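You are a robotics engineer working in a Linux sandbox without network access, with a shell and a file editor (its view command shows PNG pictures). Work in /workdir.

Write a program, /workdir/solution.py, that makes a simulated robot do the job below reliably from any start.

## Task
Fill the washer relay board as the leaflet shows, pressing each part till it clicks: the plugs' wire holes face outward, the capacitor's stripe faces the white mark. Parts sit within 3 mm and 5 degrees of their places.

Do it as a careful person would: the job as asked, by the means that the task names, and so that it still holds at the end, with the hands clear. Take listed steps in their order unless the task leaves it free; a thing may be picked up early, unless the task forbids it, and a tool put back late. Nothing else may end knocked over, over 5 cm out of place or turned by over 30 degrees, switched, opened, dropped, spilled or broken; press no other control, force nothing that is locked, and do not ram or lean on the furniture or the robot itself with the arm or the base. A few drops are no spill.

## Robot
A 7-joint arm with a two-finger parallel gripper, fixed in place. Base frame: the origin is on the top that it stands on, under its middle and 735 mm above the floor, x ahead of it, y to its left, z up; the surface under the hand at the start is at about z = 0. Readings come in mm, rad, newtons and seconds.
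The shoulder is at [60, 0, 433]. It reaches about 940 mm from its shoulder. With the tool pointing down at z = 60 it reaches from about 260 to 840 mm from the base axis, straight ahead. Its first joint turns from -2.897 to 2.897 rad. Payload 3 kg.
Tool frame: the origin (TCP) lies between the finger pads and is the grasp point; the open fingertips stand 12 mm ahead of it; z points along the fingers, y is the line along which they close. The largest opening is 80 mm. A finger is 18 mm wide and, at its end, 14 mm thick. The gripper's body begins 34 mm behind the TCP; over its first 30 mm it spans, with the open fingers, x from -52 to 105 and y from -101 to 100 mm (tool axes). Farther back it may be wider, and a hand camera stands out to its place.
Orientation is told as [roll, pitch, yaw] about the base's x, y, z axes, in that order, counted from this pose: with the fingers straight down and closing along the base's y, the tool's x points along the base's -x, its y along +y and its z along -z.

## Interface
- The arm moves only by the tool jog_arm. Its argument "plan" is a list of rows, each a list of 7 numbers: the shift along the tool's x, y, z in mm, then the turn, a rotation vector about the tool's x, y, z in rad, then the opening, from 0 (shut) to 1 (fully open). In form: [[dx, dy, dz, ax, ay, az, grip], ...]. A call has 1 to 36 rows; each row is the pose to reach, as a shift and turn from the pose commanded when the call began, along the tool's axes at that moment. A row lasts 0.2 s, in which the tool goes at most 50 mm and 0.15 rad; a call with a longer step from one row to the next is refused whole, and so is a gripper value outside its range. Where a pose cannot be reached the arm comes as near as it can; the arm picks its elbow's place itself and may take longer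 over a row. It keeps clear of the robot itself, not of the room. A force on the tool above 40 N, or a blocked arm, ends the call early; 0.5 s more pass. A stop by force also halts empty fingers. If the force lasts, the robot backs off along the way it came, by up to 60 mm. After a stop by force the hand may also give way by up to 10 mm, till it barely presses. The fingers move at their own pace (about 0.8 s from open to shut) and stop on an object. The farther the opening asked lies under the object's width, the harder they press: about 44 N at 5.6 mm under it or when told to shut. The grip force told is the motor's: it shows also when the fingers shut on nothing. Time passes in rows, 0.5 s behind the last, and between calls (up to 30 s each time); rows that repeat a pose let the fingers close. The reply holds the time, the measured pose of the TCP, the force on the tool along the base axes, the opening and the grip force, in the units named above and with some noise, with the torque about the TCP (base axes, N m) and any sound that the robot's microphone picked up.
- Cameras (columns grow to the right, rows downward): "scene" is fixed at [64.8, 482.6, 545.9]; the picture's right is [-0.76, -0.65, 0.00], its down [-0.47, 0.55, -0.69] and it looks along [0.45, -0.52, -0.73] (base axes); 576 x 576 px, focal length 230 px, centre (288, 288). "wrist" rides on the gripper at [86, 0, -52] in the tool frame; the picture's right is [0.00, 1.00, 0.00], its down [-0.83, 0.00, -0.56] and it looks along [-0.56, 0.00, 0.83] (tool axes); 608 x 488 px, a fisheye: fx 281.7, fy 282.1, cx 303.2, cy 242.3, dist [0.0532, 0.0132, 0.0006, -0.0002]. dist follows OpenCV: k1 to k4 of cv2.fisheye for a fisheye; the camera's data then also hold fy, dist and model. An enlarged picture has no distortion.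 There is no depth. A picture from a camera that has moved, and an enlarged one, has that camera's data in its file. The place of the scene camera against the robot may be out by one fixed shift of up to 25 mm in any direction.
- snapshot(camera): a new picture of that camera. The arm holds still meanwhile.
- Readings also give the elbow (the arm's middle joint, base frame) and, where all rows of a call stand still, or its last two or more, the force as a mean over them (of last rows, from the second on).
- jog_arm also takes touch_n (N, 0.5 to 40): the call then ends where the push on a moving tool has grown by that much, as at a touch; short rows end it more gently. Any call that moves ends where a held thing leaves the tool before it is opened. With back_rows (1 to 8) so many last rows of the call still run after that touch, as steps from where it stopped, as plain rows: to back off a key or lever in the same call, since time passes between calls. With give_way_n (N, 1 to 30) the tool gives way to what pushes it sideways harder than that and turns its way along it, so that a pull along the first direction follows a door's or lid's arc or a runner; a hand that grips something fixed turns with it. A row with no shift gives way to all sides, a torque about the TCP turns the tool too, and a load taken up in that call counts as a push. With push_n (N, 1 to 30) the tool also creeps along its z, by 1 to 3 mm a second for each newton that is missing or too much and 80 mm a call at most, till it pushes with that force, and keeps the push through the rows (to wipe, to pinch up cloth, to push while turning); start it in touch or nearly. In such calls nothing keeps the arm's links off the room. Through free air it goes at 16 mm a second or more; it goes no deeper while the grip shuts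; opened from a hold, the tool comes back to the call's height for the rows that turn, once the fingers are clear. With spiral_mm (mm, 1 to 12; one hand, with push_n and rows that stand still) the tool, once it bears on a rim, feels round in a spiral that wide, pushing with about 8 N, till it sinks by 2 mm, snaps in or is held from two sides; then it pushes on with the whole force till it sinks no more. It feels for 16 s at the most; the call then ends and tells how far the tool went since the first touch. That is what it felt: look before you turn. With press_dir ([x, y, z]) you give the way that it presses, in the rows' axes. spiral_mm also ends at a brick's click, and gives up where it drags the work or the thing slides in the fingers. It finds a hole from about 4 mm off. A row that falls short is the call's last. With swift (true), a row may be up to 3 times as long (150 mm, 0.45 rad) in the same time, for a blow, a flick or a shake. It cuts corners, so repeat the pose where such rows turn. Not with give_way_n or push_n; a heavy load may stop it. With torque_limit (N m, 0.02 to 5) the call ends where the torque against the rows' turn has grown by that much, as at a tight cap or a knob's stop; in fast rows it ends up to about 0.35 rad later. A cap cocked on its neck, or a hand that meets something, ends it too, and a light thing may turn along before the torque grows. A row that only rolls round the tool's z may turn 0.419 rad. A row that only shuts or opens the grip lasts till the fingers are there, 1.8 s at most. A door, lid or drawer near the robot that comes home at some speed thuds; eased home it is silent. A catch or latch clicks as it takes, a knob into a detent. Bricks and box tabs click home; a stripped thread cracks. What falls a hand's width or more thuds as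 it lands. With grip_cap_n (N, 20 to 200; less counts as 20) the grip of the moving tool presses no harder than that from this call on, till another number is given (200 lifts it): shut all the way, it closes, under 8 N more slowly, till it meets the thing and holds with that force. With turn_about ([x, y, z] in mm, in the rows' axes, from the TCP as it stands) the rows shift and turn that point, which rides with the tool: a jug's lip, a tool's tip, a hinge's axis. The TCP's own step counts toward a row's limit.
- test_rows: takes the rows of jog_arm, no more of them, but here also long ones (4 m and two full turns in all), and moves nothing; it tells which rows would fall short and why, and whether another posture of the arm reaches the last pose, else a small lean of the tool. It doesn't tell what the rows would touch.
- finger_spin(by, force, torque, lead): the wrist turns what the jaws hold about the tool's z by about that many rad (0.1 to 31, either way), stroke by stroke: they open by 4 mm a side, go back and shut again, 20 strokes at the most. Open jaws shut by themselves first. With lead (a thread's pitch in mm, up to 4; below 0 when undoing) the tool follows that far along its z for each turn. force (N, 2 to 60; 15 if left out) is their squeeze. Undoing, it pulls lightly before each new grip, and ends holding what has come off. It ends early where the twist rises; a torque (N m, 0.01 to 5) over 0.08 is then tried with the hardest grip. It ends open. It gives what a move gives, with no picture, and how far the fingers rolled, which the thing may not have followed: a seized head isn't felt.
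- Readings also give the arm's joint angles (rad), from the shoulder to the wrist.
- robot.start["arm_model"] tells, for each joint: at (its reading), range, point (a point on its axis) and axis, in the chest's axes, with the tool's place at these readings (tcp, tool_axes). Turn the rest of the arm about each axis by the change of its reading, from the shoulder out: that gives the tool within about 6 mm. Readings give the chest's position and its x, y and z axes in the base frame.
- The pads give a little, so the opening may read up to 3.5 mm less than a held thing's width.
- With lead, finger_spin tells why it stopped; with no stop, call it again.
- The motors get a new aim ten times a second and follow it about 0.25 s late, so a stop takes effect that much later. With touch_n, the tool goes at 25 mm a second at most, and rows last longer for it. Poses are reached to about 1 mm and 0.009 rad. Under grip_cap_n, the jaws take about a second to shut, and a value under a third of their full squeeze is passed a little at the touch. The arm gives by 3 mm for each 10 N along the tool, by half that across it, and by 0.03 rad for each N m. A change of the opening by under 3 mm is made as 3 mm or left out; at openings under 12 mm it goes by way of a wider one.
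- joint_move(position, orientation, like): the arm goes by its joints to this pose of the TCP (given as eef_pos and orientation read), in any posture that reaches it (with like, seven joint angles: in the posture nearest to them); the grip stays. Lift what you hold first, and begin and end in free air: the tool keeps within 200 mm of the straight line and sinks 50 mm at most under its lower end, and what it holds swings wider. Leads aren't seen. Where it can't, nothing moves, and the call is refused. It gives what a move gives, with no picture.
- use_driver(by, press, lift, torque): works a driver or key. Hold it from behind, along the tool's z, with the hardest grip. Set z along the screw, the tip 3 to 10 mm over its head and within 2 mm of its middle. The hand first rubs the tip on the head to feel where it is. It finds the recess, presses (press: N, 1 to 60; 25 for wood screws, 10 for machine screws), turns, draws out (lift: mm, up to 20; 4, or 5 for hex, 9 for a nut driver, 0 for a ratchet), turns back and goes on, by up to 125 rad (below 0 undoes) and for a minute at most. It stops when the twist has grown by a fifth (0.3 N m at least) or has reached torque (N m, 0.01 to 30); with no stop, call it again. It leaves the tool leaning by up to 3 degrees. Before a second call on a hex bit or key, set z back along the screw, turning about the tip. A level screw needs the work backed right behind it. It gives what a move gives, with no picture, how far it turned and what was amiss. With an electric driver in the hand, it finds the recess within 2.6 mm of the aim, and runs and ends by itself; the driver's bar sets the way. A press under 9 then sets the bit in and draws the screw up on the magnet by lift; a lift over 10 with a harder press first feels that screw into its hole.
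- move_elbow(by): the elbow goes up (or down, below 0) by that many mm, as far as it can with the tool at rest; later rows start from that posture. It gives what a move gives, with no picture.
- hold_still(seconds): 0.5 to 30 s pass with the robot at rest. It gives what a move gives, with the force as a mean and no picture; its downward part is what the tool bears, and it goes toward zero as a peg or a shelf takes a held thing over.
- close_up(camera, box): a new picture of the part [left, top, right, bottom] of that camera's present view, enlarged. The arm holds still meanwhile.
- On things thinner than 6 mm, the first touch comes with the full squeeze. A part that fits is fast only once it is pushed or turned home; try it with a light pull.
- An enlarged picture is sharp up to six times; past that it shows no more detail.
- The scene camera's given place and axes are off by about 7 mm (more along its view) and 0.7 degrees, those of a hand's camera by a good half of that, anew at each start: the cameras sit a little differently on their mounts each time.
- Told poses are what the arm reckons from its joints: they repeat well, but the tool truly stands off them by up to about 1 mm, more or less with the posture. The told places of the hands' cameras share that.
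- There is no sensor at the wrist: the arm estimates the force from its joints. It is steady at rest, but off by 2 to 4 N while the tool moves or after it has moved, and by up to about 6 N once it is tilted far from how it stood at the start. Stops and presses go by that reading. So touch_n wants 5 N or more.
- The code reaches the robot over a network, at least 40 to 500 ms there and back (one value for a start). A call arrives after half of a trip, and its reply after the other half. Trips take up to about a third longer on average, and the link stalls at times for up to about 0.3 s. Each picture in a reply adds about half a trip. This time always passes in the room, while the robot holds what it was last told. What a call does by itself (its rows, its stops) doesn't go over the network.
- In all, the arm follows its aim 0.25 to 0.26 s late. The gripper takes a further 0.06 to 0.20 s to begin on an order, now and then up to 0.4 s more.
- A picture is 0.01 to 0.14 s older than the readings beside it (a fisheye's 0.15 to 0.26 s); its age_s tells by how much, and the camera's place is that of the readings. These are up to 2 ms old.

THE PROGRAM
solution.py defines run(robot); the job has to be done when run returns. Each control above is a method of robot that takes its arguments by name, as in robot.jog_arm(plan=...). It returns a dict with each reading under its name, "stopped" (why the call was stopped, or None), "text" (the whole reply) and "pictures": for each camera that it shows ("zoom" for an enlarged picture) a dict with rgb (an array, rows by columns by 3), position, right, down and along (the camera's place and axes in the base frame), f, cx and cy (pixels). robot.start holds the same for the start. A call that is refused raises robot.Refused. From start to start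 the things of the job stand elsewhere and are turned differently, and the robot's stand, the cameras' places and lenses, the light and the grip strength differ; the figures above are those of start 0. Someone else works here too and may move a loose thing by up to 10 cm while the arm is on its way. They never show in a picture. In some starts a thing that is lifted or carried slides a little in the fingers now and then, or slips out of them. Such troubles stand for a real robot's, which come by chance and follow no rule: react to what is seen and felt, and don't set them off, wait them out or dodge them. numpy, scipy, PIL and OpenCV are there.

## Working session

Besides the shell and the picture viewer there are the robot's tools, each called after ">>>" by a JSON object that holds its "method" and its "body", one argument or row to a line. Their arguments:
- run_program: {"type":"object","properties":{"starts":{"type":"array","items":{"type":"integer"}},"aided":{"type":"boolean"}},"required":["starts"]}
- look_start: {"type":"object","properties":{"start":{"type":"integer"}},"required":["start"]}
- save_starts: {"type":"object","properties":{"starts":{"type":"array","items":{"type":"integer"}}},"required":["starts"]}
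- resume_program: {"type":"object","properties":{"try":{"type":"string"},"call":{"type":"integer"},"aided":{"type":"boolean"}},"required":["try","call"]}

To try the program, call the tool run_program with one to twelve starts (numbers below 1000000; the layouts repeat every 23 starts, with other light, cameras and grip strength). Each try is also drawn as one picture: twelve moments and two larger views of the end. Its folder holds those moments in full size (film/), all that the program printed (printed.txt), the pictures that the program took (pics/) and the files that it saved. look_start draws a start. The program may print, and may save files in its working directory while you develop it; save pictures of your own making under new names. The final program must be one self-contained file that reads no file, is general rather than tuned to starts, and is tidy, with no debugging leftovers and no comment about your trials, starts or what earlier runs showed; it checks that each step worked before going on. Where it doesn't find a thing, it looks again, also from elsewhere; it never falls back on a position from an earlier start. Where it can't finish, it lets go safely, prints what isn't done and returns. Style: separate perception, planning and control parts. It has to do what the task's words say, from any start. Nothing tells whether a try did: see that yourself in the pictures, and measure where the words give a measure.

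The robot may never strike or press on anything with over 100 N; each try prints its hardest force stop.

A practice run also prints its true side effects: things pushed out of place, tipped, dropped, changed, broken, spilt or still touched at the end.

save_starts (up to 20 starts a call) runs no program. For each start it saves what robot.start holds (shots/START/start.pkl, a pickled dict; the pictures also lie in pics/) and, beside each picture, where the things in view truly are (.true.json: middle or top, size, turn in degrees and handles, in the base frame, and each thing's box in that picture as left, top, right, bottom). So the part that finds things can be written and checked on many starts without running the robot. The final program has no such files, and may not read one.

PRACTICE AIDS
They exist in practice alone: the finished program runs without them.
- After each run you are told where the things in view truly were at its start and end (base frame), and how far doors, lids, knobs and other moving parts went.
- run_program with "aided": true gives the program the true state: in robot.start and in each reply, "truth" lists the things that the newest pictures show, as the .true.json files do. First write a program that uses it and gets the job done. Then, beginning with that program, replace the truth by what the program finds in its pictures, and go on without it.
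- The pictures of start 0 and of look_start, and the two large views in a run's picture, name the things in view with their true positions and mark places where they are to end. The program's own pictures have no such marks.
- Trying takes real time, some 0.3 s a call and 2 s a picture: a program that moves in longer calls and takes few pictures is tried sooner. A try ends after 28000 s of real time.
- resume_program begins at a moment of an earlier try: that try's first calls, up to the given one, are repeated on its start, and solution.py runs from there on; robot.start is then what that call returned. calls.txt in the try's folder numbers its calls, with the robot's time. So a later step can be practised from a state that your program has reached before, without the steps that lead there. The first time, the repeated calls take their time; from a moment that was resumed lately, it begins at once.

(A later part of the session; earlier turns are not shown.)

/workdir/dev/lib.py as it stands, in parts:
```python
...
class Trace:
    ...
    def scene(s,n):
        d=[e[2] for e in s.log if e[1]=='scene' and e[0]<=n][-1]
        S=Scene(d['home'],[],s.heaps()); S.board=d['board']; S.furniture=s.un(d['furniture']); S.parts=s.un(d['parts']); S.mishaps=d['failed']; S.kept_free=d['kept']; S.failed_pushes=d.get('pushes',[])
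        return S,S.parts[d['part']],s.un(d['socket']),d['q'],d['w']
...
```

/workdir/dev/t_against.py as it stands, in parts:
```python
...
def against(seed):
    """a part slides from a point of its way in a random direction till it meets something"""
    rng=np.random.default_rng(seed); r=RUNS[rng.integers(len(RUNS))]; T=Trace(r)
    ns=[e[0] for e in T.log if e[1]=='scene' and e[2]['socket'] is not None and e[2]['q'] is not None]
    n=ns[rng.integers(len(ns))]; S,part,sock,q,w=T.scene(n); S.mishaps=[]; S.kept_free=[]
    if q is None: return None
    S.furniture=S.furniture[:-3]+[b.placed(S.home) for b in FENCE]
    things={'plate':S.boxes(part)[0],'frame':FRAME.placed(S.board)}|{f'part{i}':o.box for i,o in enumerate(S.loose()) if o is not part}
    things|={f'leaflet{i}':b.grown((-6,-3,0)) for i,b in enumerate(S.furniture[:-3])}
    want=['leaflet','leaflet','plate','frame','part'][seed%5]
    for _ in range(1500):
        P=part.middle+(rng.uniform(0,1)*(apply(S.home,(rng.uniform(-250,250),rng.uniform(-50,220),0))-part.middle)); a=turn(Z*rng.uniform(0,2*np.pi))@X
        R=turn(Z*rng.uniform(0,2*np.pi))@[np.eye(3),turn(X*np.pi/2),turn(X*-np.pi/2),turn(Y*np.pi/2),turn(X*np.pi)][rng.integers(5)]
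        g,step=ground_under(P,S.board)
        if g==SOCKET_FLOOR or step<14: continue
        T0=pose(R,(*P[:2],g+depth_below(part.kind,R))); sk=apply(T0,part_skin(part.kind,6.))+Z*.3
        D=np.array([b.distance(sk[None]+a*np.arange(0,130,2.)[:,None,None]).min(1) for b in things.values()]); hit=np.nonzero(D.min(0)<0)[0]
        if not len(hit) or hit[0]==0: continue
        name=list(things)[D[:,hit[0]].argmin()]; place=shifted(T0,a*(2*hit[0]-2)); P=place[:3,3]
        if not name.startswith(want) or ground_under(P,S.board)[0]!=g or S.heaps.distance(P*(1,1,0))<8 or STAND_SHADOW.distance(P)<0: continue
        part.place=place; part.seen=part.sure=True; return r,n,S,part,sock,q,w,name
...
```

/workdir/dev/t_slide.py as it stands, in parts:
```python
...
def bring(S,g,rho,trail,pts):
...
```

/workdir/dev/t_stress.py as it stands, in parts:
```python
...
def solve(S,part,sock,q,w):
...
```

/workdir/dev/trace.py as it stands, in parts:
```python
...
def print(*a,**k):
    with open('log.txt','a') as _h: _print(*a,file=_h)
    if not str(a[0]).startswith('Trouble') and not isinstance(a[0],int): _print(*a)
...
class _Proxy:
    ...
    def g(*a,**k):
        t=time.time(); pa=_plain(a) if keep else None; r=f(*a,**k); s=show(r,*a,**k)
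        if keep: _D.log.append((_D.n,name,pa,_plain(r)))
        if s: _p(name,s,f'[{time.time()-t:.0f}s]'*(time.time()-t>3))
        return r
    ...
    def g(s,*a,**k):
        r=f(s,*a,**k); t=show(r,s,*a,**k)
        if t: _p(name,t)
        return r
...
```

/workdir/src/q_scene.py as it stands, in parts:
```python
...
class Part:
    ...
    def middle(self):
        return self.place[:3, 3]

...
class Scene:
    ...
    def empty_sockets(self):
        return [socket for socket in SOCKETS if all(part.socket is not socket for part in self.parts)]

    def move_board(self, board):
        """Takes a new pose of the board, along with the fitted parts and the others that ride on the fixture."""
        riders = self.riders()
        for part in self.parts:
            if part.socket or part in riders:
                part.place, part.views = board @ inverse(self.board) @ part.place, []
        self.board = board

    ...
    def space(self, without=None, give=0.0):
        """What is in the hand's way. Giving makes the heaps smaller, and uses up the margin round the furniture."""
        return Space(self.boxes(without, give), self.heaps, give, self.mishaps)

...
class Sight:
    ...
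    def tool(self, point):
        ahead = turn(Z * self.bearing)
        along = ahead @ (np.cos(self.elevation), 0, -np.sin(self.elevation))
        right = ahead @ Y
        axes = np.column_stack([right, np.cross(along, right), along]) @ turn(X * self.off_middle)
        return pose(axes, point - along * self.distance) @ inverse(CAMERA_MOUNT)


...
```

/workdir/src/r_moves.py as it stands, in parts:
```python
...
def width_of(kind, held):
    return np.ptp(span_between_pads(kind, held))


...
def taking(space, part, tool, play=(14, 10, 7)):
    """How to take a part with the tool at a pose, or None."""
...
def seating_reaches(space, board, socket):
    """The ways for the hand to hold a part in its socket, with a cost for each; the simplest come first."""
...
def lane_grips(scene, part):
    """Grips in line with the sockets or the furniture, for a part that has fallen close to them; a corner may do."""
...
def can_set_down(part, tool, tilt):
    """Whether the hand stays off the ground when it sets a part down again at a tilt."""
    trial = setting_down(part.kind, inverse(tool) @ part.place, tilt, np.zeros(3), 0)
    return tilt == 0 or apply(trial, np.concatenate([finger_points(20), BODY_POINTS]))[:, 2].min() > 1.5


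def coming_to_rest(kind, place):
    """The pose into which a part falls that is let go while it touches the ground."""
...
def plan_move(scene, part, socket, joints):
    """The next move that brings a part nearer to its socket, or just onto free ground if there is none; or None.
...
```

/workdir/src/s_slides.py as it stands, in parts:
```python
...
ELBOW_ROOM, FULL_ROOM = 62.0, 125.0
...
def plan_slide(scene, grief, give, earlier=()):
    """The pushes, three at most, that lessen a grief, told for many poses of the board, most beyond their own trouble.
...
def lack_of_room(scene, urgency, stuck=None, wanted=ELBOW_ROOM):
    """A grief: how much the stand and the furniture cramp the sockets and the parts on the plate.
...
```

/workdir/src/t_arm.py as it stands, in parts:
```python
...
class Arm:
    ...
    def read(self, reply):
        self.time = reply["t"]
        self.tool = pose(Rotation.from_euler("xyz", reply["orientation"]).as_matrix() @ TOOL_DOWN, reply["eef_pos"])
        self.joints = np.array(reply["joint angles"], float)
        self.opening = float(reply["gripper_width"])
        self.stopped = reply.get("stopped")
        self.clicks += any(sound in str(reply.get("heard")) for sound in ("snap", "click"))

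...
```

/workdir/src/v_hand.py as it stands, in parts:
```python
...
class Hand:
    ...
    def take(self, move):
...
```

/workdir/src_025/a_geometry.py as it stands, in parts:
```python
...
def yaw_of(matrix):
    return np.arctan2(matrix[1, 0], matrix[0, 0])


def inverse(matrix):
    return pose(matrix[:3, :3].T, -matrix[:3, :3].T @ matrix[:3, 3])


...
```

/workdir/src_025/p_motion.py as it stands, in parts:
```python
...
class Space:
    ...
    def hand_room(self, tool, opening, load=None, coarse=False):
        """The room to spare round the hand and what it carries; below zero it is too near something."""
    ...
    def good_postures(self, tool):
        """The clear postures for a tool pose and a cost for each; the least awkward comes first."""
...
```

```bash
cd /workdir && export OMP_NUM_THREADS=1 OPENBLAS_NUM_THREADS=1 && pgrep -fa t_against; cat > /tmp/t2.py <<'E'
sys_argv=None
exec(open('/workdir/dev/t_against.py').read().split("if sys.argv[0].endswith('t_against")[0])
def verbose(S,part,sock,q,w):
  for it in range(6):
    m=plan_move(S,part,sock,q)
    if not m: print('none'); break
    t=lambda T:round(np.degrees(np.arcsin(T[2,0])))
    print(it,'FIT' if m.socket else 'SET',part.middle.round(),'up',part.place[2,:3].round(1),'sure',part.sure,t(m.take.tool),t(m.bring.tool),m.bring.tool[:3,3].round(),'cost %.1f %.1f'%(m.take.costs.min(),m.bring.costs.min()))
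    if m.socket: break
    part.earlier_places.append(part.place); part.place=coming_to_rest(part.kind,m.bring.tool@m.held)
  sp=S.space(part,0); print('seatings',[(round(c,1),round(r.costs.min(),1)) for c,r in itertools.islice(seating_reaches(sp,S.board,sock),12)])
verbose(*Trace('026_start315').scene(978))
c=against(28); S,part,sock,q,w=c[2:7]; P=plan_slide(S,lack_of_room(S,1,part,FULL_ROOM),20); S.move_board(P[-1].boards[-1]); verbose(S,part,sock,q,w)
E
python3 /tmp/t2.py
```

```text
0 SET [ 390. -294.    7.] up [ 0. -1. -0.] sure True 47 47 [ 439. -132.   23.] cost 0.5 0.1
1 SET [ 440. -141.    6.] up [ 0. -1. -0.] sure True -30 47 [ 428. -142.   16.] cost 0.1 0.7
2 SET [ 437. -141.   10.] up [0. 0. 1.] sure True 0 0 [ 440. -141.   23.] cost 0.0 0.1
3 SET [ 440. -141.    9.] up [0. 0. 1.] sure True 0 0 [ 440. -141.   23.] cost 0.0 0.1
4 SET [ 440. -141.    9.] up [0. 0. 1.] sure True 0 0 [ 440. -141.   23.] cost 0.0 0.1
5 SET [ 440. -141.    9.] up [0. 0. 1.] sure True 0 0 [ 440. -111.   23.] cost 0.0 0.1Traceback (most recent call last):
  File "/tmp/t2.py", line 12, in <module>
    verbose(*Trace('026_start315').scene(978))
    ~~~~~~~^^^^^^^^^^^^^^^^^^^^^^^^^^^^^^^^^^^
  File "/tmp/t2.py", line 11, in verbose
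    sp=S.space(part,0); print('seatings',[(round(c,1),round(r.costs.min(),1)) for c,r in itertools.islice(seating_reaches(sp,S.board,sock),12)])
                                                                                         ~~~~~~~~~~~~~~~~^^^^^^^^^^^^^^^^^^^^^^^^^^^^^^^^^^^^^
  File "/workdir/src/r_moves.py", line 116, in seating_reaches
    seat, kind = board @ socket.seat, socket.kind
                         ^^^^^^^^^^^
AttributeError: 'NoneType' object has no attribute 'seat'
```

```bash
cd /workdir && export OMP_NUM_THREADS=1 OPENBLAS_NUM_THREADS=1 && sed -i "s/    if q is None: return None/    if q is None or sock is None: return None/" dev/t_against.py && cat > /tmp/t2.py <<'E'
exec(open('/workdir/dev/t_against.py').read().split("if sys.argv[0].endswith('t_against")[0])
S,part,sock,q,w=Trace('026_start315').scene(978); print('315',solve(S,part,S.empty_sockets()[0],q,w))
for seed in (5,81,130,41,70):
    r,n,S,part,sock,q,w,name=against(seed)
    sp=S.space(part,50); G=list(lane_grips(S,part))
    ok=[g for g in G if sp.hand_room(g[1],width_of(part.kind,inverse(g[1])@part.place)+7)>0]
    po=[g for g in ok if len(sp.good_postures(g[1])[0])]; ta=[g for g in po if taking(sp,part,g[1])]
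    print(seed,r[-3:],part.kind.name,part.middle.round(),'leaflet yaw %.0f'%np.degrees(yaw_of(S.furniture[1].frame)),len(G),'room',len(ok),sorted({round(np.degrees(g[2])) for g in ok}),'postures',len(po),'taking',len(ta),'setdown',len([g for g in ta if can_set_down(part,g[1],g[2])]))
E
python3 /tmp/t2.py
```

```text
315 MMI
5 253 white plug [449. 148.   9.] leaflet yaw -33 904 room 0 [] postures 0 taking 0 setdown 0
81 209 cube relay [ 340. -218.   10.] leaflet yaw -118 979 room 0 [] postures 0 taking 0 setdown 0
130 255 cube relay [ 340. -217.    7.] leaflet yaw -118 900 room 0 [] postures 0 taking 0 setdown 0Traceback (most recent call last):
  File "/tmp/t2.py", line 4, in <module>
    r,n,S,part,sock,q,w,name=against(seed)
    ^^^^^^^^^^^^^^^^^^^^^^^^
TypeError: cannot unpack non-iterable NoneType object
```

```bash
cd /workdir && ls && wc -l src/*.py && diff -r src_025 src | head -400
```

```text
build.sh
data
dev
log.txt
pics
runs
shots
solution.py
solution_023.py.txt
src
src_020
src_022
src_023
src_025
src_v1
start0
tab.py
tab2.py
   128 src/a_geometry.py
   111 src/b_robot.py
    72 src/c_job.py
   276 src/d_views.py
   137 src/e_board.py
   289 src/f_parts.py
   166 src/g_marks.py
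    50 src/h_spots.py
   123 src/i_clutter.py
   203 src/p_motion.py
   201 src/q_scene.py
   329 src/r_moves.py
   258 src/s_slides.py
   119 src/t_arm.py
   277 src/u_observer.py
   255 src/v_hand.py
   135 src/w_job.py
  3129 total
diff -r src_025/b_robot.py src/b_robot.py
15a16
> LIGHT_SQUEEZE, FULL_SQUEEZE = 20, 200
18a20
> STAND_SHADOW = STAND.grown((0, 0, 300))
diff -r src_025/f_parts.py src/f_parts.py
7c7
< LEAST_SCORE, GOOD_SCORE, PLAIN_SCORE = 0.47, 0.62, 0.8
---
> LEAST_SCORE, FAIR_SCORE, GOOD_SCORE, PLAIN_SCORE = 0.47, 0.58, 0.62, 0.8
178,179c178,187
< def shows_part(view, kind, place, screens):
<     """Whether a picture has most of the edges of a placed part."""
---
> def shows_board_through(view, kind, place, board):
>     """Whether a picture has those edges of the board that a placed part would hide: an empty socket is no part."""
>     wire = visible_wire(BOARD_WIRE)(view, board).placed(board)
>     wire = wire.only(kind.box.grown(-1.5).placed(place).hides(wire.points, view.eye))
>     shifts = grid(*[spaced(-1, 1, 0.5)] * 2, [0])
>     return len(wire.points) > 11 and edge_merits(view, wire, shifts, 0.5, "tones").max() > 0.82
> 
> 
> def shows_part(view, kind, place, board, screens):
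>     """Whether a picture has most of the edges of a placed part, and not the board's behind it."""
183c191
<     return agreement > 0.42
---
>     return agreement > 0.42 and not shows_board_through(view, kind, place, board)
diff -r src_025/g_marks.py src/g_marks.py
150c150
<         shown = [view for view in views if shows_part(view, kind, place, screens)]
---
>         shown = [view for view in views if shows_part(view, kind, place, board, screens)]
diff -r src_025/q_scene.py src/q_scene.py
33c33
<     empty_grips: int = 0
---
>     failed_grips: int = 0
diff -r src_025/r_moves.py src/r_moves.py
8a9,10
> CARRYING_TILTS = np.array([0, 14, -14, 28, -27, 40]) * DEG
> LANE_TILTS = np.array([0, -28, 47, 54]) * DEG
197a200,211
> def centred_grips(part, closing, tilts, offsets):
>     """Grips along a bearing that close evenly on a part, at each height that may do: a cost, the pose and the tilt."""
>     low, high = part.skin[:, 2].min(), part.skin[:, 2].max()
>     raised = [tip for tip in (PLATE_TOP + 1.6, SOCKET_TOP + 1.6, high - 9, high - 5) if tip > low + 4]
>     for tilt, tip, offset in itertools.product(tilts, sorted({max(low, 0) + 2.2, *raised}), offsets):
>         tool = tool_pose(part.middle + turn(Z * closing) @ Y * offset, closing, tilt, tip)
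>         tool = tool @ pose(None, Y * np.mean(span_between_pads(part.kind, inverse(tool) @ part.place)))
>         share = pad_share(part.kind, inverse(tool) @ part.place)
>         if share > 0.06:
>             yield 4 * max(0.45 - share, 0) + abs(tilt) / (25 * DEG) + abs(offset) / 10, tool, tilt
> 
> 
200d213
<     skin = part.skin
203,205d215
<     low, high = skin[:, 2].min(), skin[:, 2].max()
<     raised = [tip for tip in (PLATE_TOP + 1.6, SOCKET_TOP + 1.6, high - 9, high - 5) if tip > low + 4]
<     tips = sorted({max(low, 0) + 2.2, *raised})
209,228c219,229
<         for tilt, tip, offset in itertools.product(np.array([0, 14, -14, 28, -27, 40]) * DEG, tips, offsets):
<             tool = tool_pose(part.middle + turn(Z * closing) @ Y * offset, closing, tilt, tip)
<             tool = tool @ pose(None, Y * np.mean(span_between_pads(part.kind, inverse(tool) @ part.place)))
<             share = pad_share(part.kind, inverse(tool) @ part.place)
<             if share > 0.08:
<                 cost = 4 * max(0.45 - share, 0) + askew / (14 * DEG) + abs(tilt) / (25 * DEG) + abs(offset) / 10
<                 yield cost, tool, tilt
< 
< 
< def lane_grips(part, board):
<     """Grips along the lanes between the sockets, for a part that has fallen on the board; a corner may do."""
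<     if ground_under(part.middle, board)[0] > PLATE_TOP:
<         tips = (SOCKET_TOP + 1.6, part.skin[:, 2].max() - 6)
<         for bearing, offset, tip in itertools.product(np.arange(0, 360, 90), np.arange(-12, 13, 1.5), tips):
<             closing = yaw_of(board) + bearing * DEG
<             tool = tool_pose(part.middle + turn(Z * closing) @ Y * offset, closing, 0, tip)
<             tool = tool @ pose(None, Y * np.mean(span_between_pads(part.kind, inverse(tool) @ part.place)))
<             share = pad_share(part.kind, inverse(tool) @ part.place)
<             if share > 0.05:
<                 yield 3 + 4 * max(0.45 - share, 0) + abs(offset) / 10, tool, 0
---
>         for cost, tool, tilt in centred_grips(part, closing, CARRYING_TILTS, offsets):
>             yield cost + askew / (14 * DEG), tool, tilt
> 
> 
> def lane_grips(scene, part):
>     """Grips in line with the sockets or the furniture, for a part that has fallen close to them; a corner may do."""
>     near = [box for box in (FRAME.placed(scene.board), STAND_SHADOW, *scene.furniture) if box.distance(part.middle) < 25]
>     for bearing in {round(yaw_of(box.frame) % (np.pi / 2), 2) for box in near}:
>         for closing in bearing + np.arange(4) * np.pi / 2:
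>             for cost, tool, tilt in centred_grips(part, closing, LANE_TILTS, np.arange(-12, 13, 1.5)):
>                 yield cost + 3, tool, tilt
321c322
<             grips = [*carrying_grips(part), *lane_grips(part, scene.board)]
---
>             grips = [*carrying_grips(part), *lane_grips(scene, part)]
diff -r src_025/s_slides.py src/s_slides.py
9d8
< STAND_SHADOW = STAND.grown((0, 0, 300))
diff -r src_025/t_arm.py src/t_arm.py
70c70
<     def grip(self, opening):
---
>     def grip(self, opening, force=FULL_SQUEEZE):
72c72
<         self.rows([self.aim])
---
>         self.rows([self.aim], grip_cap_n=force)
diff -r src_025/u_observer.py src/u_observer.py
183c183
<         """Takes a part out of the scene that isn't where it was thought to be, or isn't one."""
---
>         """Takes a part out of the scene that isn't plainly where it was thought to be, or isn't one."""
187c187
<         else:
---
>         if part.views or not part.known:
216c216
<         if not part.known or part.looks and not part.views:
---
>         if not part.known or part.looks and (not part.views or part.score < FAIR_SCORE):
diff -r src_025/v_hand.py src/v_hand.py
41c41
<         arm.grip(0)
---
>         arm.grip(0, LIGHT_SQUEEZE)
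48c48
<         self.part, self.held, part.empty_grips = part, held, 0
---
>         self.part, self.held, part.failed_grips = part, held, 0
55c55
<         """After a failed grip: doubts how the part lies or, if the fingers keep shutting on nothing, that it is one."""
---
>         """After a failed grip: doubts how the part lies or, if the grips keep failing, that it is one."""
57,58c57,58
<         part.empty_grips += self.arm.opening < 3
<         if part.empty_grips == 3:
---
>         part.failed_grips += 1
>         if part.failed_grips == 3:
111a112
>         arm.grip(0, FULL_SQUEEZE)
```

```bash
cd /workdir && cat build.sh && cat src/b_robot.py src/p_motion.py src/t_arm.py
```

```text
#!/bin/bash
# build.sh [dev] : concatenates src into solution.py (with dev: plus tracing)
cd /workdir; cat src/*.py > solution.py
if [ "$1" = dev ]; then cat dev/trace.py $2 >> solution.py; fi
python3 -c "import ast;ast.parse(open('solution.py').read())"; wc -l solution.py


# ======================================================================================
# The robot's own shape and kinematics
# ======================================================================================

SHOULDER = np.array([60.0, 0.0, 433.0])
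LINKS = [(0, 0, 0), (0, 0, -90), (0, 316, 90), (82.5, 0, 90), (-82.5, 384, -90), (0, 0, 90), (88, 0, 90)]
JOINT_SIGN = np.array([1, 1, 1, -1, 1, -1, 1])
JOINT_ZERO = np.array([0, 0, 0, 0, 0, np.pi, np.pi / 4])
JOINT_LOW = np.array([-2.862, -1.728, -2.862, 0.105, -2.862, -0.576, -3.648])
JOINT_HIGH = np.array([2.862, 1.728, 2.862, 3.037, 2.862, 3.124, 2.077])
FLANGE_TO_TOOL = flat_pose(0, 0, 3 * np.pi / 4, 207)

FULL_OPENING = 80.0
LIGHT_SQUEEZE, FULL_SQUEEZE = 20, 200
FINGERTIP = 12.0
FINGER_THICKNESS = 15.0
STAND = Box.spanning((-190, -127, 70), (151, 211, 100))
STAND_SHADOW = STAND.grown((0, 0, 300))
PEDESTAL = Box.spanning((-106, -106, 0), (106, 106, 72))
COLUMN = Box.spanning((-95, -85, 100), (132, 85, 240))
POLE = Box.spanning((-185, 135, 100), (-115, 205, 1500))
BASE_BOXES = [STAND, PEDESTAL, COLUMN, POLE]

HAND_BODY = [
    Box.spanning((-20, -102, -50), (20, 102, -34)),
    Box.spanning((-26, -104, -75), (26, 104, -50)),
    Box.spanning((-32, -104, -104), (32, 104, -75)),
    Box.spanning((-52, -16, -80), (-28, 16, -44)),
    Box(pose(turn(Y * -0.597), (92, 0, -65)), np.array([11.5, 14, 11.5])),
    Box(pose(turn(Y * -0.42), (56, 0, -83)), np.array([32, 6, 5])),
    Box.spanning((-44, -44, -160), (44, 44, -104)),
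    Box.spanning((-32, -94, -150), (32, 104, -104)),
]

# Balls that cover the arm: the link that carries each, its place on that link, its radius.
ARM_BALLS = [
    (2, (0, 0, -130), 66), (2, (0, 0, -60), 66), (2, (40, 20, -10), 66), (3, (0, 0, 45), 62), (3, (0, 0, -45), 62),
    (4, (0, 0, -290), 66), (4, (0, 10, -220), 64), (4, (0, 55, -140), 48), (4, (0, 75, -70), 45),
    (4, (0, 60, 0), 62), (5, (0, 0, 0), 56), (5, (88, 25, 0), 54), (5, (88, -25, 0), 50),
]


def finger_boxes(opening):
    """The two fingers, each as pad, slanted shank and root, in the tool frame."""
    boxes = []
    for side in (-1, 1):
        inner = side * opening / 2
        boxes += [
            Box.spanning((-9, inner, -5.5), (9, inner + side * FINGER_THICKNESS, FINGERTIP)),
            Box(pose(turn(X * side * 0.6), (0, inner + side * 16.5, -14)), np.array([10, 4, 11])),
            Box.spanning((-10.5, inner + side * 10, -34), (10.5, inner + side * 26, -21)),
        ]
    return boxes


def link_step(index, angle):
    """The pose of a link on the one before it, for an array of angles of its joint."""
    reach, rise, twist = LINKS[index]
    ca, sa, c, s = np.cos(twist * DEG), np.sin(twist * DEG), np.cos(angle), np.sin(angle)
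    one, zero = np.ones_like(c), np.zeros_like(c)
    rows = [[c, -s, zero, reach * one], [s * ca, c * ca, -sa * one, -rise * sa * one],
            [s * sa, c * sa, ca * one, rise * ca * one], [zero, zero, zero, one]]
    return np.moveaxis(np.array(rows), (0, 1), (-2, -1))


def link_poses(joints):
    """The poses of the seven links and of the tool, for one set of joint readings or many."""
    angles = np.asarray(joints) * JOINT_SIGN + JOINT_ZERO
    frames, frame = [], pose(None, SHOULDER)
    for index in range(7):
        frame = frame @ link_step(index, angles[..., index])
        frames.append(frame)
    return frames + [frame @ FLANGE_TO_TOOL]


def arm_balls(joints):
    frames = link_poses(joints)
    centres = [frames[link][..., :3, :3] @ np.array(place, float) + frames[link][..., :3, 3]
               for link, place, _ in ARM_BALLS]
    return np.stack(centres, -2), np.array([radius for _, _, radius in ARM_BALLS], float)


def postures(tool):
    """Sets of joint readings that reach a tool pose, sampled over the last joint."""
    last = np.arange(JOINT_LOW[6] + 0.02, JOINT_HIGH[6], 0.05) + JOINT_ZERO[6]
    wrist = tool @ inverse(FLANGE_TO_TOOL) @ np.linalg.inv(link_step(6, last))
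    span = wrist[:, :3, 3] - SHOULDER
    upper, fore, offset = LINKS[2][1], LINKS[4][1], LINKS[3][0]
    a, b = upper * fore - offset ** 2, -offset * (upper + fore)
    cosine = ((span ** 2).sum(1) - upper ** 2 - fore ** 2 - 2 * offset ** 2) / (2 * np.hypot(a, b))
    elbow = np.arctan2(b, a) - np.arccos(np.clip(cosine, -1, 1))
    across = offset * (np.cos(elbow) - 1) + upper * np.sin(elbow)
    along = fore - offset * np.sin(elbow) + upper * np.cos(elbow)
    seen = np.einsum("nji,nj->ni", wrist[:, :3, :3], span)
    sine = seen[:, 2] / np.where(np.abs(across) < 1e-6, 1e-6, across)
    possible = (np.abs(cosine) < 1) & (np.abs(sine) < 1)
    found = []
    for roll in (np.arcsin(np.clip(sine, -1, 1)), np.pi - np.arcsin(np.clip(sine, -1, 1))):
        bend = np.arctan2(along, across * np.cos(roll)) - np.arctan2(seen[:, 1], seen[:, 0])
        forearm = link_step(3, elbow) @ link_step(4, roll) @ link_step(5, bend)
        ball = wrist[:, :3, :3] @ forearm[:, :3, :3].transpose(0, 2, 1)
        for sign in (1, -1):
            angles = np.stack([np.arctan2(sign * ball[:, 1, 2], sign * ball[:, 0, 2]),
                               sign * np.arccos(np.clip(ball[:, 2, 2], -1, 1)),
                               np.arctan2(sign * ball[:, 2, 1], -sign * ball[:, 2, 0]), elbow, roll, bend, last], 1)
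            middle = (JOINT_LOW + JOINT_HIGH) / 2
            found.append((middle + wrap((angles - JOINT_ZERO) * JOINT_SIGN - middle))[possible])
    found = np.concatenate(found)
    return found[((found > JOINT_LOW) & (found < JOINT_HIGH)).all(1)]


# ======================================================================================
# Planning: clearances, postures and paths
# ======================================================================================

BODY_POINTS = np.concatenate([box.skin(9) for box in HAND_BODY[:6]] + [box.skin(22) for box in HAND_BODY[6:]])
COARSE_BODY_POINTS = np.concatenate([box.skin(24) for box in HAND_BODY])
OWN_BOXES = [STAND.grown(8), PEDESTAL, COLUMN.grown(8), POLE, Box.spanning((-8, -68, 240), (128, 68, 380)),
             Box.spanning((-40, -100, 370), (160, 100, 500))]
BODY_MARGIN = 3.0
FINGER_MARGIN = 0.8
ARM_MARGIN = 8.0


@functools.lru_cache(maxsize=None)
def finger_points(opening):
    return np.concatenate([box.skin(4) for box in finger_boxes(opening)])


@dataclass
class Reach:
    """A pose of the tool with its opening, the shift from which it comes straight there, and the postures for that."""
    tool: np.ndarray
    opening: float
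    back: np.ndarray
    joints: np.ndarray
    costs: np.ndarray

    @property
    def start(self):
        return shifted(self.tool, self.back)

    def costs_from(self, joints):
        return self.costs + 0.3 * np.linalg.norm(self.joints - joints[..., None, :], axis=-1)


class Space:
    """The things that the robot has to keep clear of: boxes on the bench top, and heaps that may give a little."""

    def __init__(self, boxes, heaps=None, give=0.0, mishaps=()):
        self.things, self.heaps, self.give, self.mishaps = list(boxes), heaps, give, list(mishaps)
        self.boxes = self.things + OWN_BOXES
        self.centres = np.array([box.frame[:3, 3] for box in self.boxes])
        self.axes = np.array([box.frame[:3, :3] for box in self.boxes])
        self.halves = np.array([box.half for box in self.boxes])

    def including(self, boxes):
        return Space(self.things + boxes, self.heaps, self.give, self.mishaps)

    def reluctance(self, tool):
        """An added cost for poses like those at which something went wrong."""
        return 2.0 * sum(distance < 14 + 50 * (old[2, 3] > 90) and angle < 0.3
                         for old in self.mishaps for distance, angle in [gap(tool, old)])

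    def distances(self, point):
        beyond = np.abs(np.einsum("nji,nj->ni", self.axes, point - self.centres)) - self.halves
        return np.linalg.norm(np.maximum(beyond, 0), axis=1)

    def room(self, points, limit=40.0):
        """The least distance of the points from anything, told up to a limit."""
        low, high = points.min(0), points.max(0)
        least = min(limit, low[2], self.heaps.distance(points).min() + self.give if self.heaps else limit)
        reach = self.distances((low + high) / 2) - np.linalg.norm(high - low) / 2
        for index in np.argsort(reach):
            if reach[index] >= least:
                break
            least = min(least, self.boxes[index].distance(points).min())
        return least

    def hand_room(self, tool, opening, load=None, coarse=False):
        """The room to spare round the hand and what it carries; below zero it is too near something."""
        room = self.room(apply(tool, finger_points(round(opening)))) - FINGER_MARGIN
        if room > 0 and load is not None:
            room = min(room, self.room(apply(tool, load)))
        if room > 0:
            room = min(room, self.room(apply(tool, COARSE_BODY_POINTS if coarse else BODY_POINTS)) - BODY_MARGIN)
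        return room

    def arm_room(self, joints):
        """The room to spare round the arm's links, for each of many postures."""
        centres, radii = arm_balls(joints)
        room = (centres[..., 2] - radii).min(-1)
        if self.heaps:
            room = np.minimum(room, (self.heaps.distance(centres) - radii).min(-1) + self.give)
        for box in self.boxes:
            if box.frame[2, 3] + np.abs(box.frame[2, :3]) @ box.half < centres[..., 2].min() - 120:
                continue
            first = 5 if any(box is own for own in OWN_BOXES[4:]) else 0
            room = np.minimum(room, (box.distance(centres) - radii)[..., first:].min(-1))
        return room - ARM_MARGIN

    def good_postures(self, tool):
        """The clear postures for a tool pose and a cost for each; the least awkward comes first."""
        joints = postures(tool)
        joints = joints[(joints[:, 1] > -0.9) & (np.abs(joints[:, 2]) < 1.7) & (joints[:, 5] < 2.25)]
        joints = joints[(np.minimum(joints - JOINT_LOW, JOINT_HIGH - joints) > 0.06).all(1)]
        if len(joints) == 0:
            return joints, np.zeros(0)
        room = self.arm_room(joints)
        slack = np.minimum(joints - JOINT_LOW, JOINT_HIGH - joints)
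        cost = (14 * (np.maximum(0.35 - slack, 0) ** 2).sum(1) + 0.5 * joints[:, 2] ** 2
                + np.maximum(35 - room, 0) / 35 + np.maximum(600 - link_poses(joints)[3][:, 2, 3], 0) / 120
                + 4 * np.maximum(0.7 - joints[:, 3], 0))
        order = [index for index in np.argsort(cost) if room[index] > 0]
        return joints[order], cost[order]

    def reach(self, tool, openings, rise=0.0, load=None, upright=False):
        """How to come to a pose from a height above it, with the first opening that has room; or None."""
        for opening in openings:
            room = self.hand_room(tool, opening)
            if room <= 0:
                continue
            aslant = [tool[:3, 2] * rise / tool[2, 2]] if rise and not upright and -0.98 < tool[2, 2] < -0.5 else []
            for back in [Z * rise] + aslant:
                if (all(self.hand_room(shifted(tool, back * share), opening) > 0 for share in (0.25, 0.5, 0.75) if rise)
                        and self.hand_room(shifted(tool, back), opening, load) > 2):
                    joints, costs = self.good_postures(shifted(tool, back))
                    if rise and len(joints):
                        below, below_costs = self.good_postures(tool)
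                        apart = np.abs(joints[:, None] - below).max(-1)
                        costs = (costs + np.where(apart < 0.4, below_costs + apart, np.inf).min(1, initial=np.inf)) / 2
                    if np.isfinite(costs).any():
                        tight = max(2.5 - room, 0) / 2.5 + 0.4 * (opening != openings[0]) + self.reluctance(tool)
                        tight += self.reluctance(shifted(tool, back)) if rise else 0
                        return Reach(tool, opening, back, joints[np.isfinite(costs)], costs[np.isfinite(costs)] + tight)
        return None

    def way_out(self, tool, opening):
        """The shortest upward shift that takes the hand from a tight place into free air, or None."""
        outward, bare = unit([*(tool[:2, 3] - SHOULDER[:2]), 0]), Space([])
        least = min(bare.hand_room(tool, opening), 0) - 1
        for length, way in itertools.product((20, 45, 70, 100), unit([Z, Z + outward, -tool[:3, 2], Z + 3 * outward])):
            if self.hand_room(shifted(tool, way * length), opening) > 4 and all(
                    bare.hand_room(shifted(tool, way * length * share), opening) > least
                    for share in (0.25, 0.5, 0.75)):
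                return way * length
        return None

    def stretch_is_clear(self, start, end, opening, load, margin):
        """Whether the straight way between two postures is clear. The margin grows away from both ends."""
        tools = link_poses(np.linspace(start, end, 9))[-1]
        length = sum(distance + 130 * angle for distance, angle in map(gap, tools[:-1], tools[1:]))
        shares = np.linspace(0, 1, int(length / 14) + 3)[1:-1]
        joints = start + (end - start) * shares[:, None]
        if self.arm_room(joints).min() < min(self.arm_room(start), 0) - ARM_MARGIN / 2:
            return False
        tools = link_poses(joints)[-1]
        needed = np.minimum(margin, np.minimum(shares, 1 - shares) * length * 0.15)
        order = np.argsort(np.abs(shares - 0.5))
        return all(self.hand_room(tools[i], opening, load, coarse=needed[i] > 9) > needed[i] - 1 for i in order)

    def path(self, start, end, opening, load=None, margin=12.0):
        """Postures that lead from start to end by clear straight stretches, or None."""
        clear = functools.partial(self.stretch_is_clear, opening=opening, load=load, margin=margin)
        if clear(start, end):
            return [end]
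        ends = [link_poses(joints)[-1] for joints in (start, end)]
        layers = []
        for joints, tool in zip((start, end), ends):
            outward = unit([*(tool[:2, 3] - SHOULDER[:2]), 0])
            layer = [joints]
            for rise, out in ((45, 0), (20, 50), (100, 20), (100, -60), (60, 100), (190, 0), (190, 80), (280, -40)):
                near = self.nearest_posture(shifted(tool, Z * rise + outward * out), joints)
                if near is not None and np.abs(near - joints).max() < 1.2:
                    layer.append(near)
            layers.append(layer)
        middle = []
        mean = (start + end) / 2
        tool = link_poses(mean)[-1]
        outward = unit([*(tool[:2, 3] - SHOULDER[:2]), 0])
        for radius, height in itertools.product((270, 340, 420), (110, 190, 300, 400)):
            place = SHOULDER * (1, 1, 0) + outward * radius + Z * height
            near = self.nearest_posture(pose(tool[:3, :3], place), mean)
            if near is not None:
                middle.append(near)
        nodes = layers[0] + layers[1] + middle
        nodes = [joints for index, joints in enumerate(nodes) if index in (0, len(layers[0]))
                 or self.hand_room(link_poses(joints)[-1], opening, load) > margin]
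        return shortest_way(nodes, next(i for i, joints in enumerate(nodes) if joints is end), clear)

    def nearest_posture(self, tool, like):
        joints, cost = self.good_postures(tool)
        if len(joints) == 0:
            return None
        return joints[np.argmin(np.linalg.norm(joints - like, axis=1) + 0.15 * cost)]


def shortest_way(nodes, goal, clear):
    """The cheapest chain of clear stretches from the first node to the goal; low ways cost less."""
    places = link_poses(np.array(nodes))[-1][:, :3, 3]
    queue, reached = [(0.0, 0, [])], set()
    while queue:
        cost, index, way = heapq.heappop(queue)
        if index in reached or (way and not clear(nodes[way[-1]], nodes[index])):
            continue
        reached.add(index)
        if index == goal:
            return [nodes[step] for step in way[1:] + [index]]
        for other in set(range(len(nodes))) - reached:
            step = np.linalg.norm(nodes[other] - nodes[index]) + 0.15 + places[other, 2] / 400
            heapq.heappush(queue, (cost + step, other, way + [index]))
    return None


# ======================================================================================
# Control: the arm, the fingers and the camera
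# ======================================================================================

class Blocked(Exception):
    """A motion could not be planned or did not go as planned; a pose of the tool may be to blame."""

    def __init__(self, why, tool=None):
        super().__init__(why)
        self.tool = tool


class Arm:
    """The robot's controls, with the pose that is commanded and the one that is measured."""

    def __init__(self, robot):
        self.robot, self.lens, self.clicks = robot, Lens(), 0
        self.read(robot.start)
        self.aim, self.grip_aim = self.tool, FULL_OPENING
        self.fisheye = robot.start["pictures"]["wrist"]
        self.at_rest = True

    def read(self, reply):
        self.time = reply["t"]
        self.tool = pose(Rotation.from_euler("xyz", reply["orientation"]).as_matrix() @ TOOL_DOWN, reply["eef_pos"])
        self.joints = np.array(reply["joint angles"], float)
        self.opening = float(reply["gripper_width"])
        self.stopped = reply.get("stopped")
        self.clicks += any(sound in str(reply.get("heard")) for sound in ("snap", "click"))

    def rows(self, tools, **options):
        """Goes through tool poses, one to a row. Tells whether it came to the last of them."""
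        changes = [inverse(self.aim) @ tool for tool in tools]
        plan = [[*map(float, change[:3, 3]), *map(float, turn_vector(change[:3, :3])), self.grip_aim / FULL_OPENING]
                for change in changes]
        try:
            self.read(self.robot.jog_arm(plan=plan, **options))
        except self.robot.Refused as refusal:
            raise Blocked(f"a motion was refused ({refusal})") from refusal
        if "row's line" in (self.stopped or ""):
            passed = [between(*row, share) for row in zip([self.aim, *tools], tools) for share in np.linspace(0, 1, 13)]
            self.aim = min(passed, key=lambda tool: gap(tool, self.tool)[0])
        else:
            self.aim = self.tool if self.stopped or "push_n" in options else tools[-1]
        self.at_rest = False
        return not self.stopped

    def line(self, target, step=25.0, rest=0, **options):
        """Goes straight to a pose, by at most a step to a row. Tells whether it came there."""
        distance, angle = gap(self.aim, target)
        count = int(np.ceil(max(distance / step, angle / min(0.13, step / 100), 1)))
        tools = [between(self.aim, target, (index + 1) / count) for index in range(count)] + [target] * rest
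        return all(self.rows(tools[first:first + 36], **options) for first in range(0, len(tools), 36))

    def rise(self, height, **options):
        return self.line(shifted(self.aim, Z * height), step=12, **options)

    def get_clear(self, space):
        """Takes the hand into free air if it is in a tight place."""
        way = space.way_out(self.tool, self.opening) if space.hand_room(self.tool, self.opening) < 1 else None
        if way is not None:
            self.line(shifted(self.aim, way), step=12, touch_n=20)

    def relax(self):
        """Stops pushing against whatever the tool bears on."""
        self.rows([self.tool])

    def grip(self, opening, force=FULL_SQUEEZE):
        self.grip_aim = float(np.clip(opening, 0, FULL_OPENING))
        self.rows([self.aim], grip_cap_n=force)

    def follow(self, way, stride=np.inf):
        """Goes by the joints through a list of postures. Short strides of the tool keep it slow."""
        for posture in way:
            self.swing(self.joints, posture, stride)
            distance, angle = gap(self.tool, link_poses(posture)[-1])
            if self.stopped or distance > 6 or angle > 4 * DEG:
                raise Blocked(f"the arm didn't get there ({self.stopped or 'out of reach'})", link_poses(way[-1])[-1])

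    def swing(self, start, end, stride):
        """Goes from posture to posture. A long or refused stretch is halved, and a short one is gone by rows."""
        span, tool = np.abs(end - start).max(), link_poses(end)[-1]
        if span < 1.1 and gap(link_poses(start)[-1], tool)[0] < stride:
            angles = Rotation.from_matrix(tool[:3, :3] @ TOOL_DOWN).as_euler("xyz")
            try:
                self.read(self.robot.joint_move(position=tool[:3, 3].tolist(), orientation=angles.tolist(),
                                                like=end.tolist()))
                self.aim, self.at_rest = self.tool if self.stopped else tool, False
                return
            except self.robot.Refused:
                if span < 0.2:
                    self.line(tool)
                    return
        self.swing(start, (start + end) / 2, stride)
        if not self.stopped:
            self.swing((start + end) / 2, end, stride)

    def settle(self):
        if not self.at_rest:
            self.read(self.robot.hold_still(seconds=0.5))
            self.at_rest = True

    def snapshot(self):
        self.settle()
        picture = self.robot.snapshot(camera="wrist")["pictures"]["wrist"]
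        return View(picture, self.lens, self.tool, self.opening)

    def close_up(self, point, radius):
        """An enlarged picture of what lies within a radius of a point."""
        self.settle()
        wide, camera = View(self.fisheye, self.lens, self.tool, self.opening), self.tool @ CAMERA_MOUNT
        size = np.array(wide.rgb.shape[1::-1])
        half = np.clip(wide.focal[0] * np.arctan2(radius, np.linalg.norm(point - camera[:3, 3])), 50, 190)
        middle = np.clip(wide.pixels(point, camera @ small_pose(self.lens.error)), half, size - half)
        box = [int(value) for value in (*(middle - half), *(middle + half))]
        picture = self.robot.close_up(camera="wrist", box=box)["pictures"]["zoom"]
        return View(picture, self.lens, self.tool, self.opening)
```

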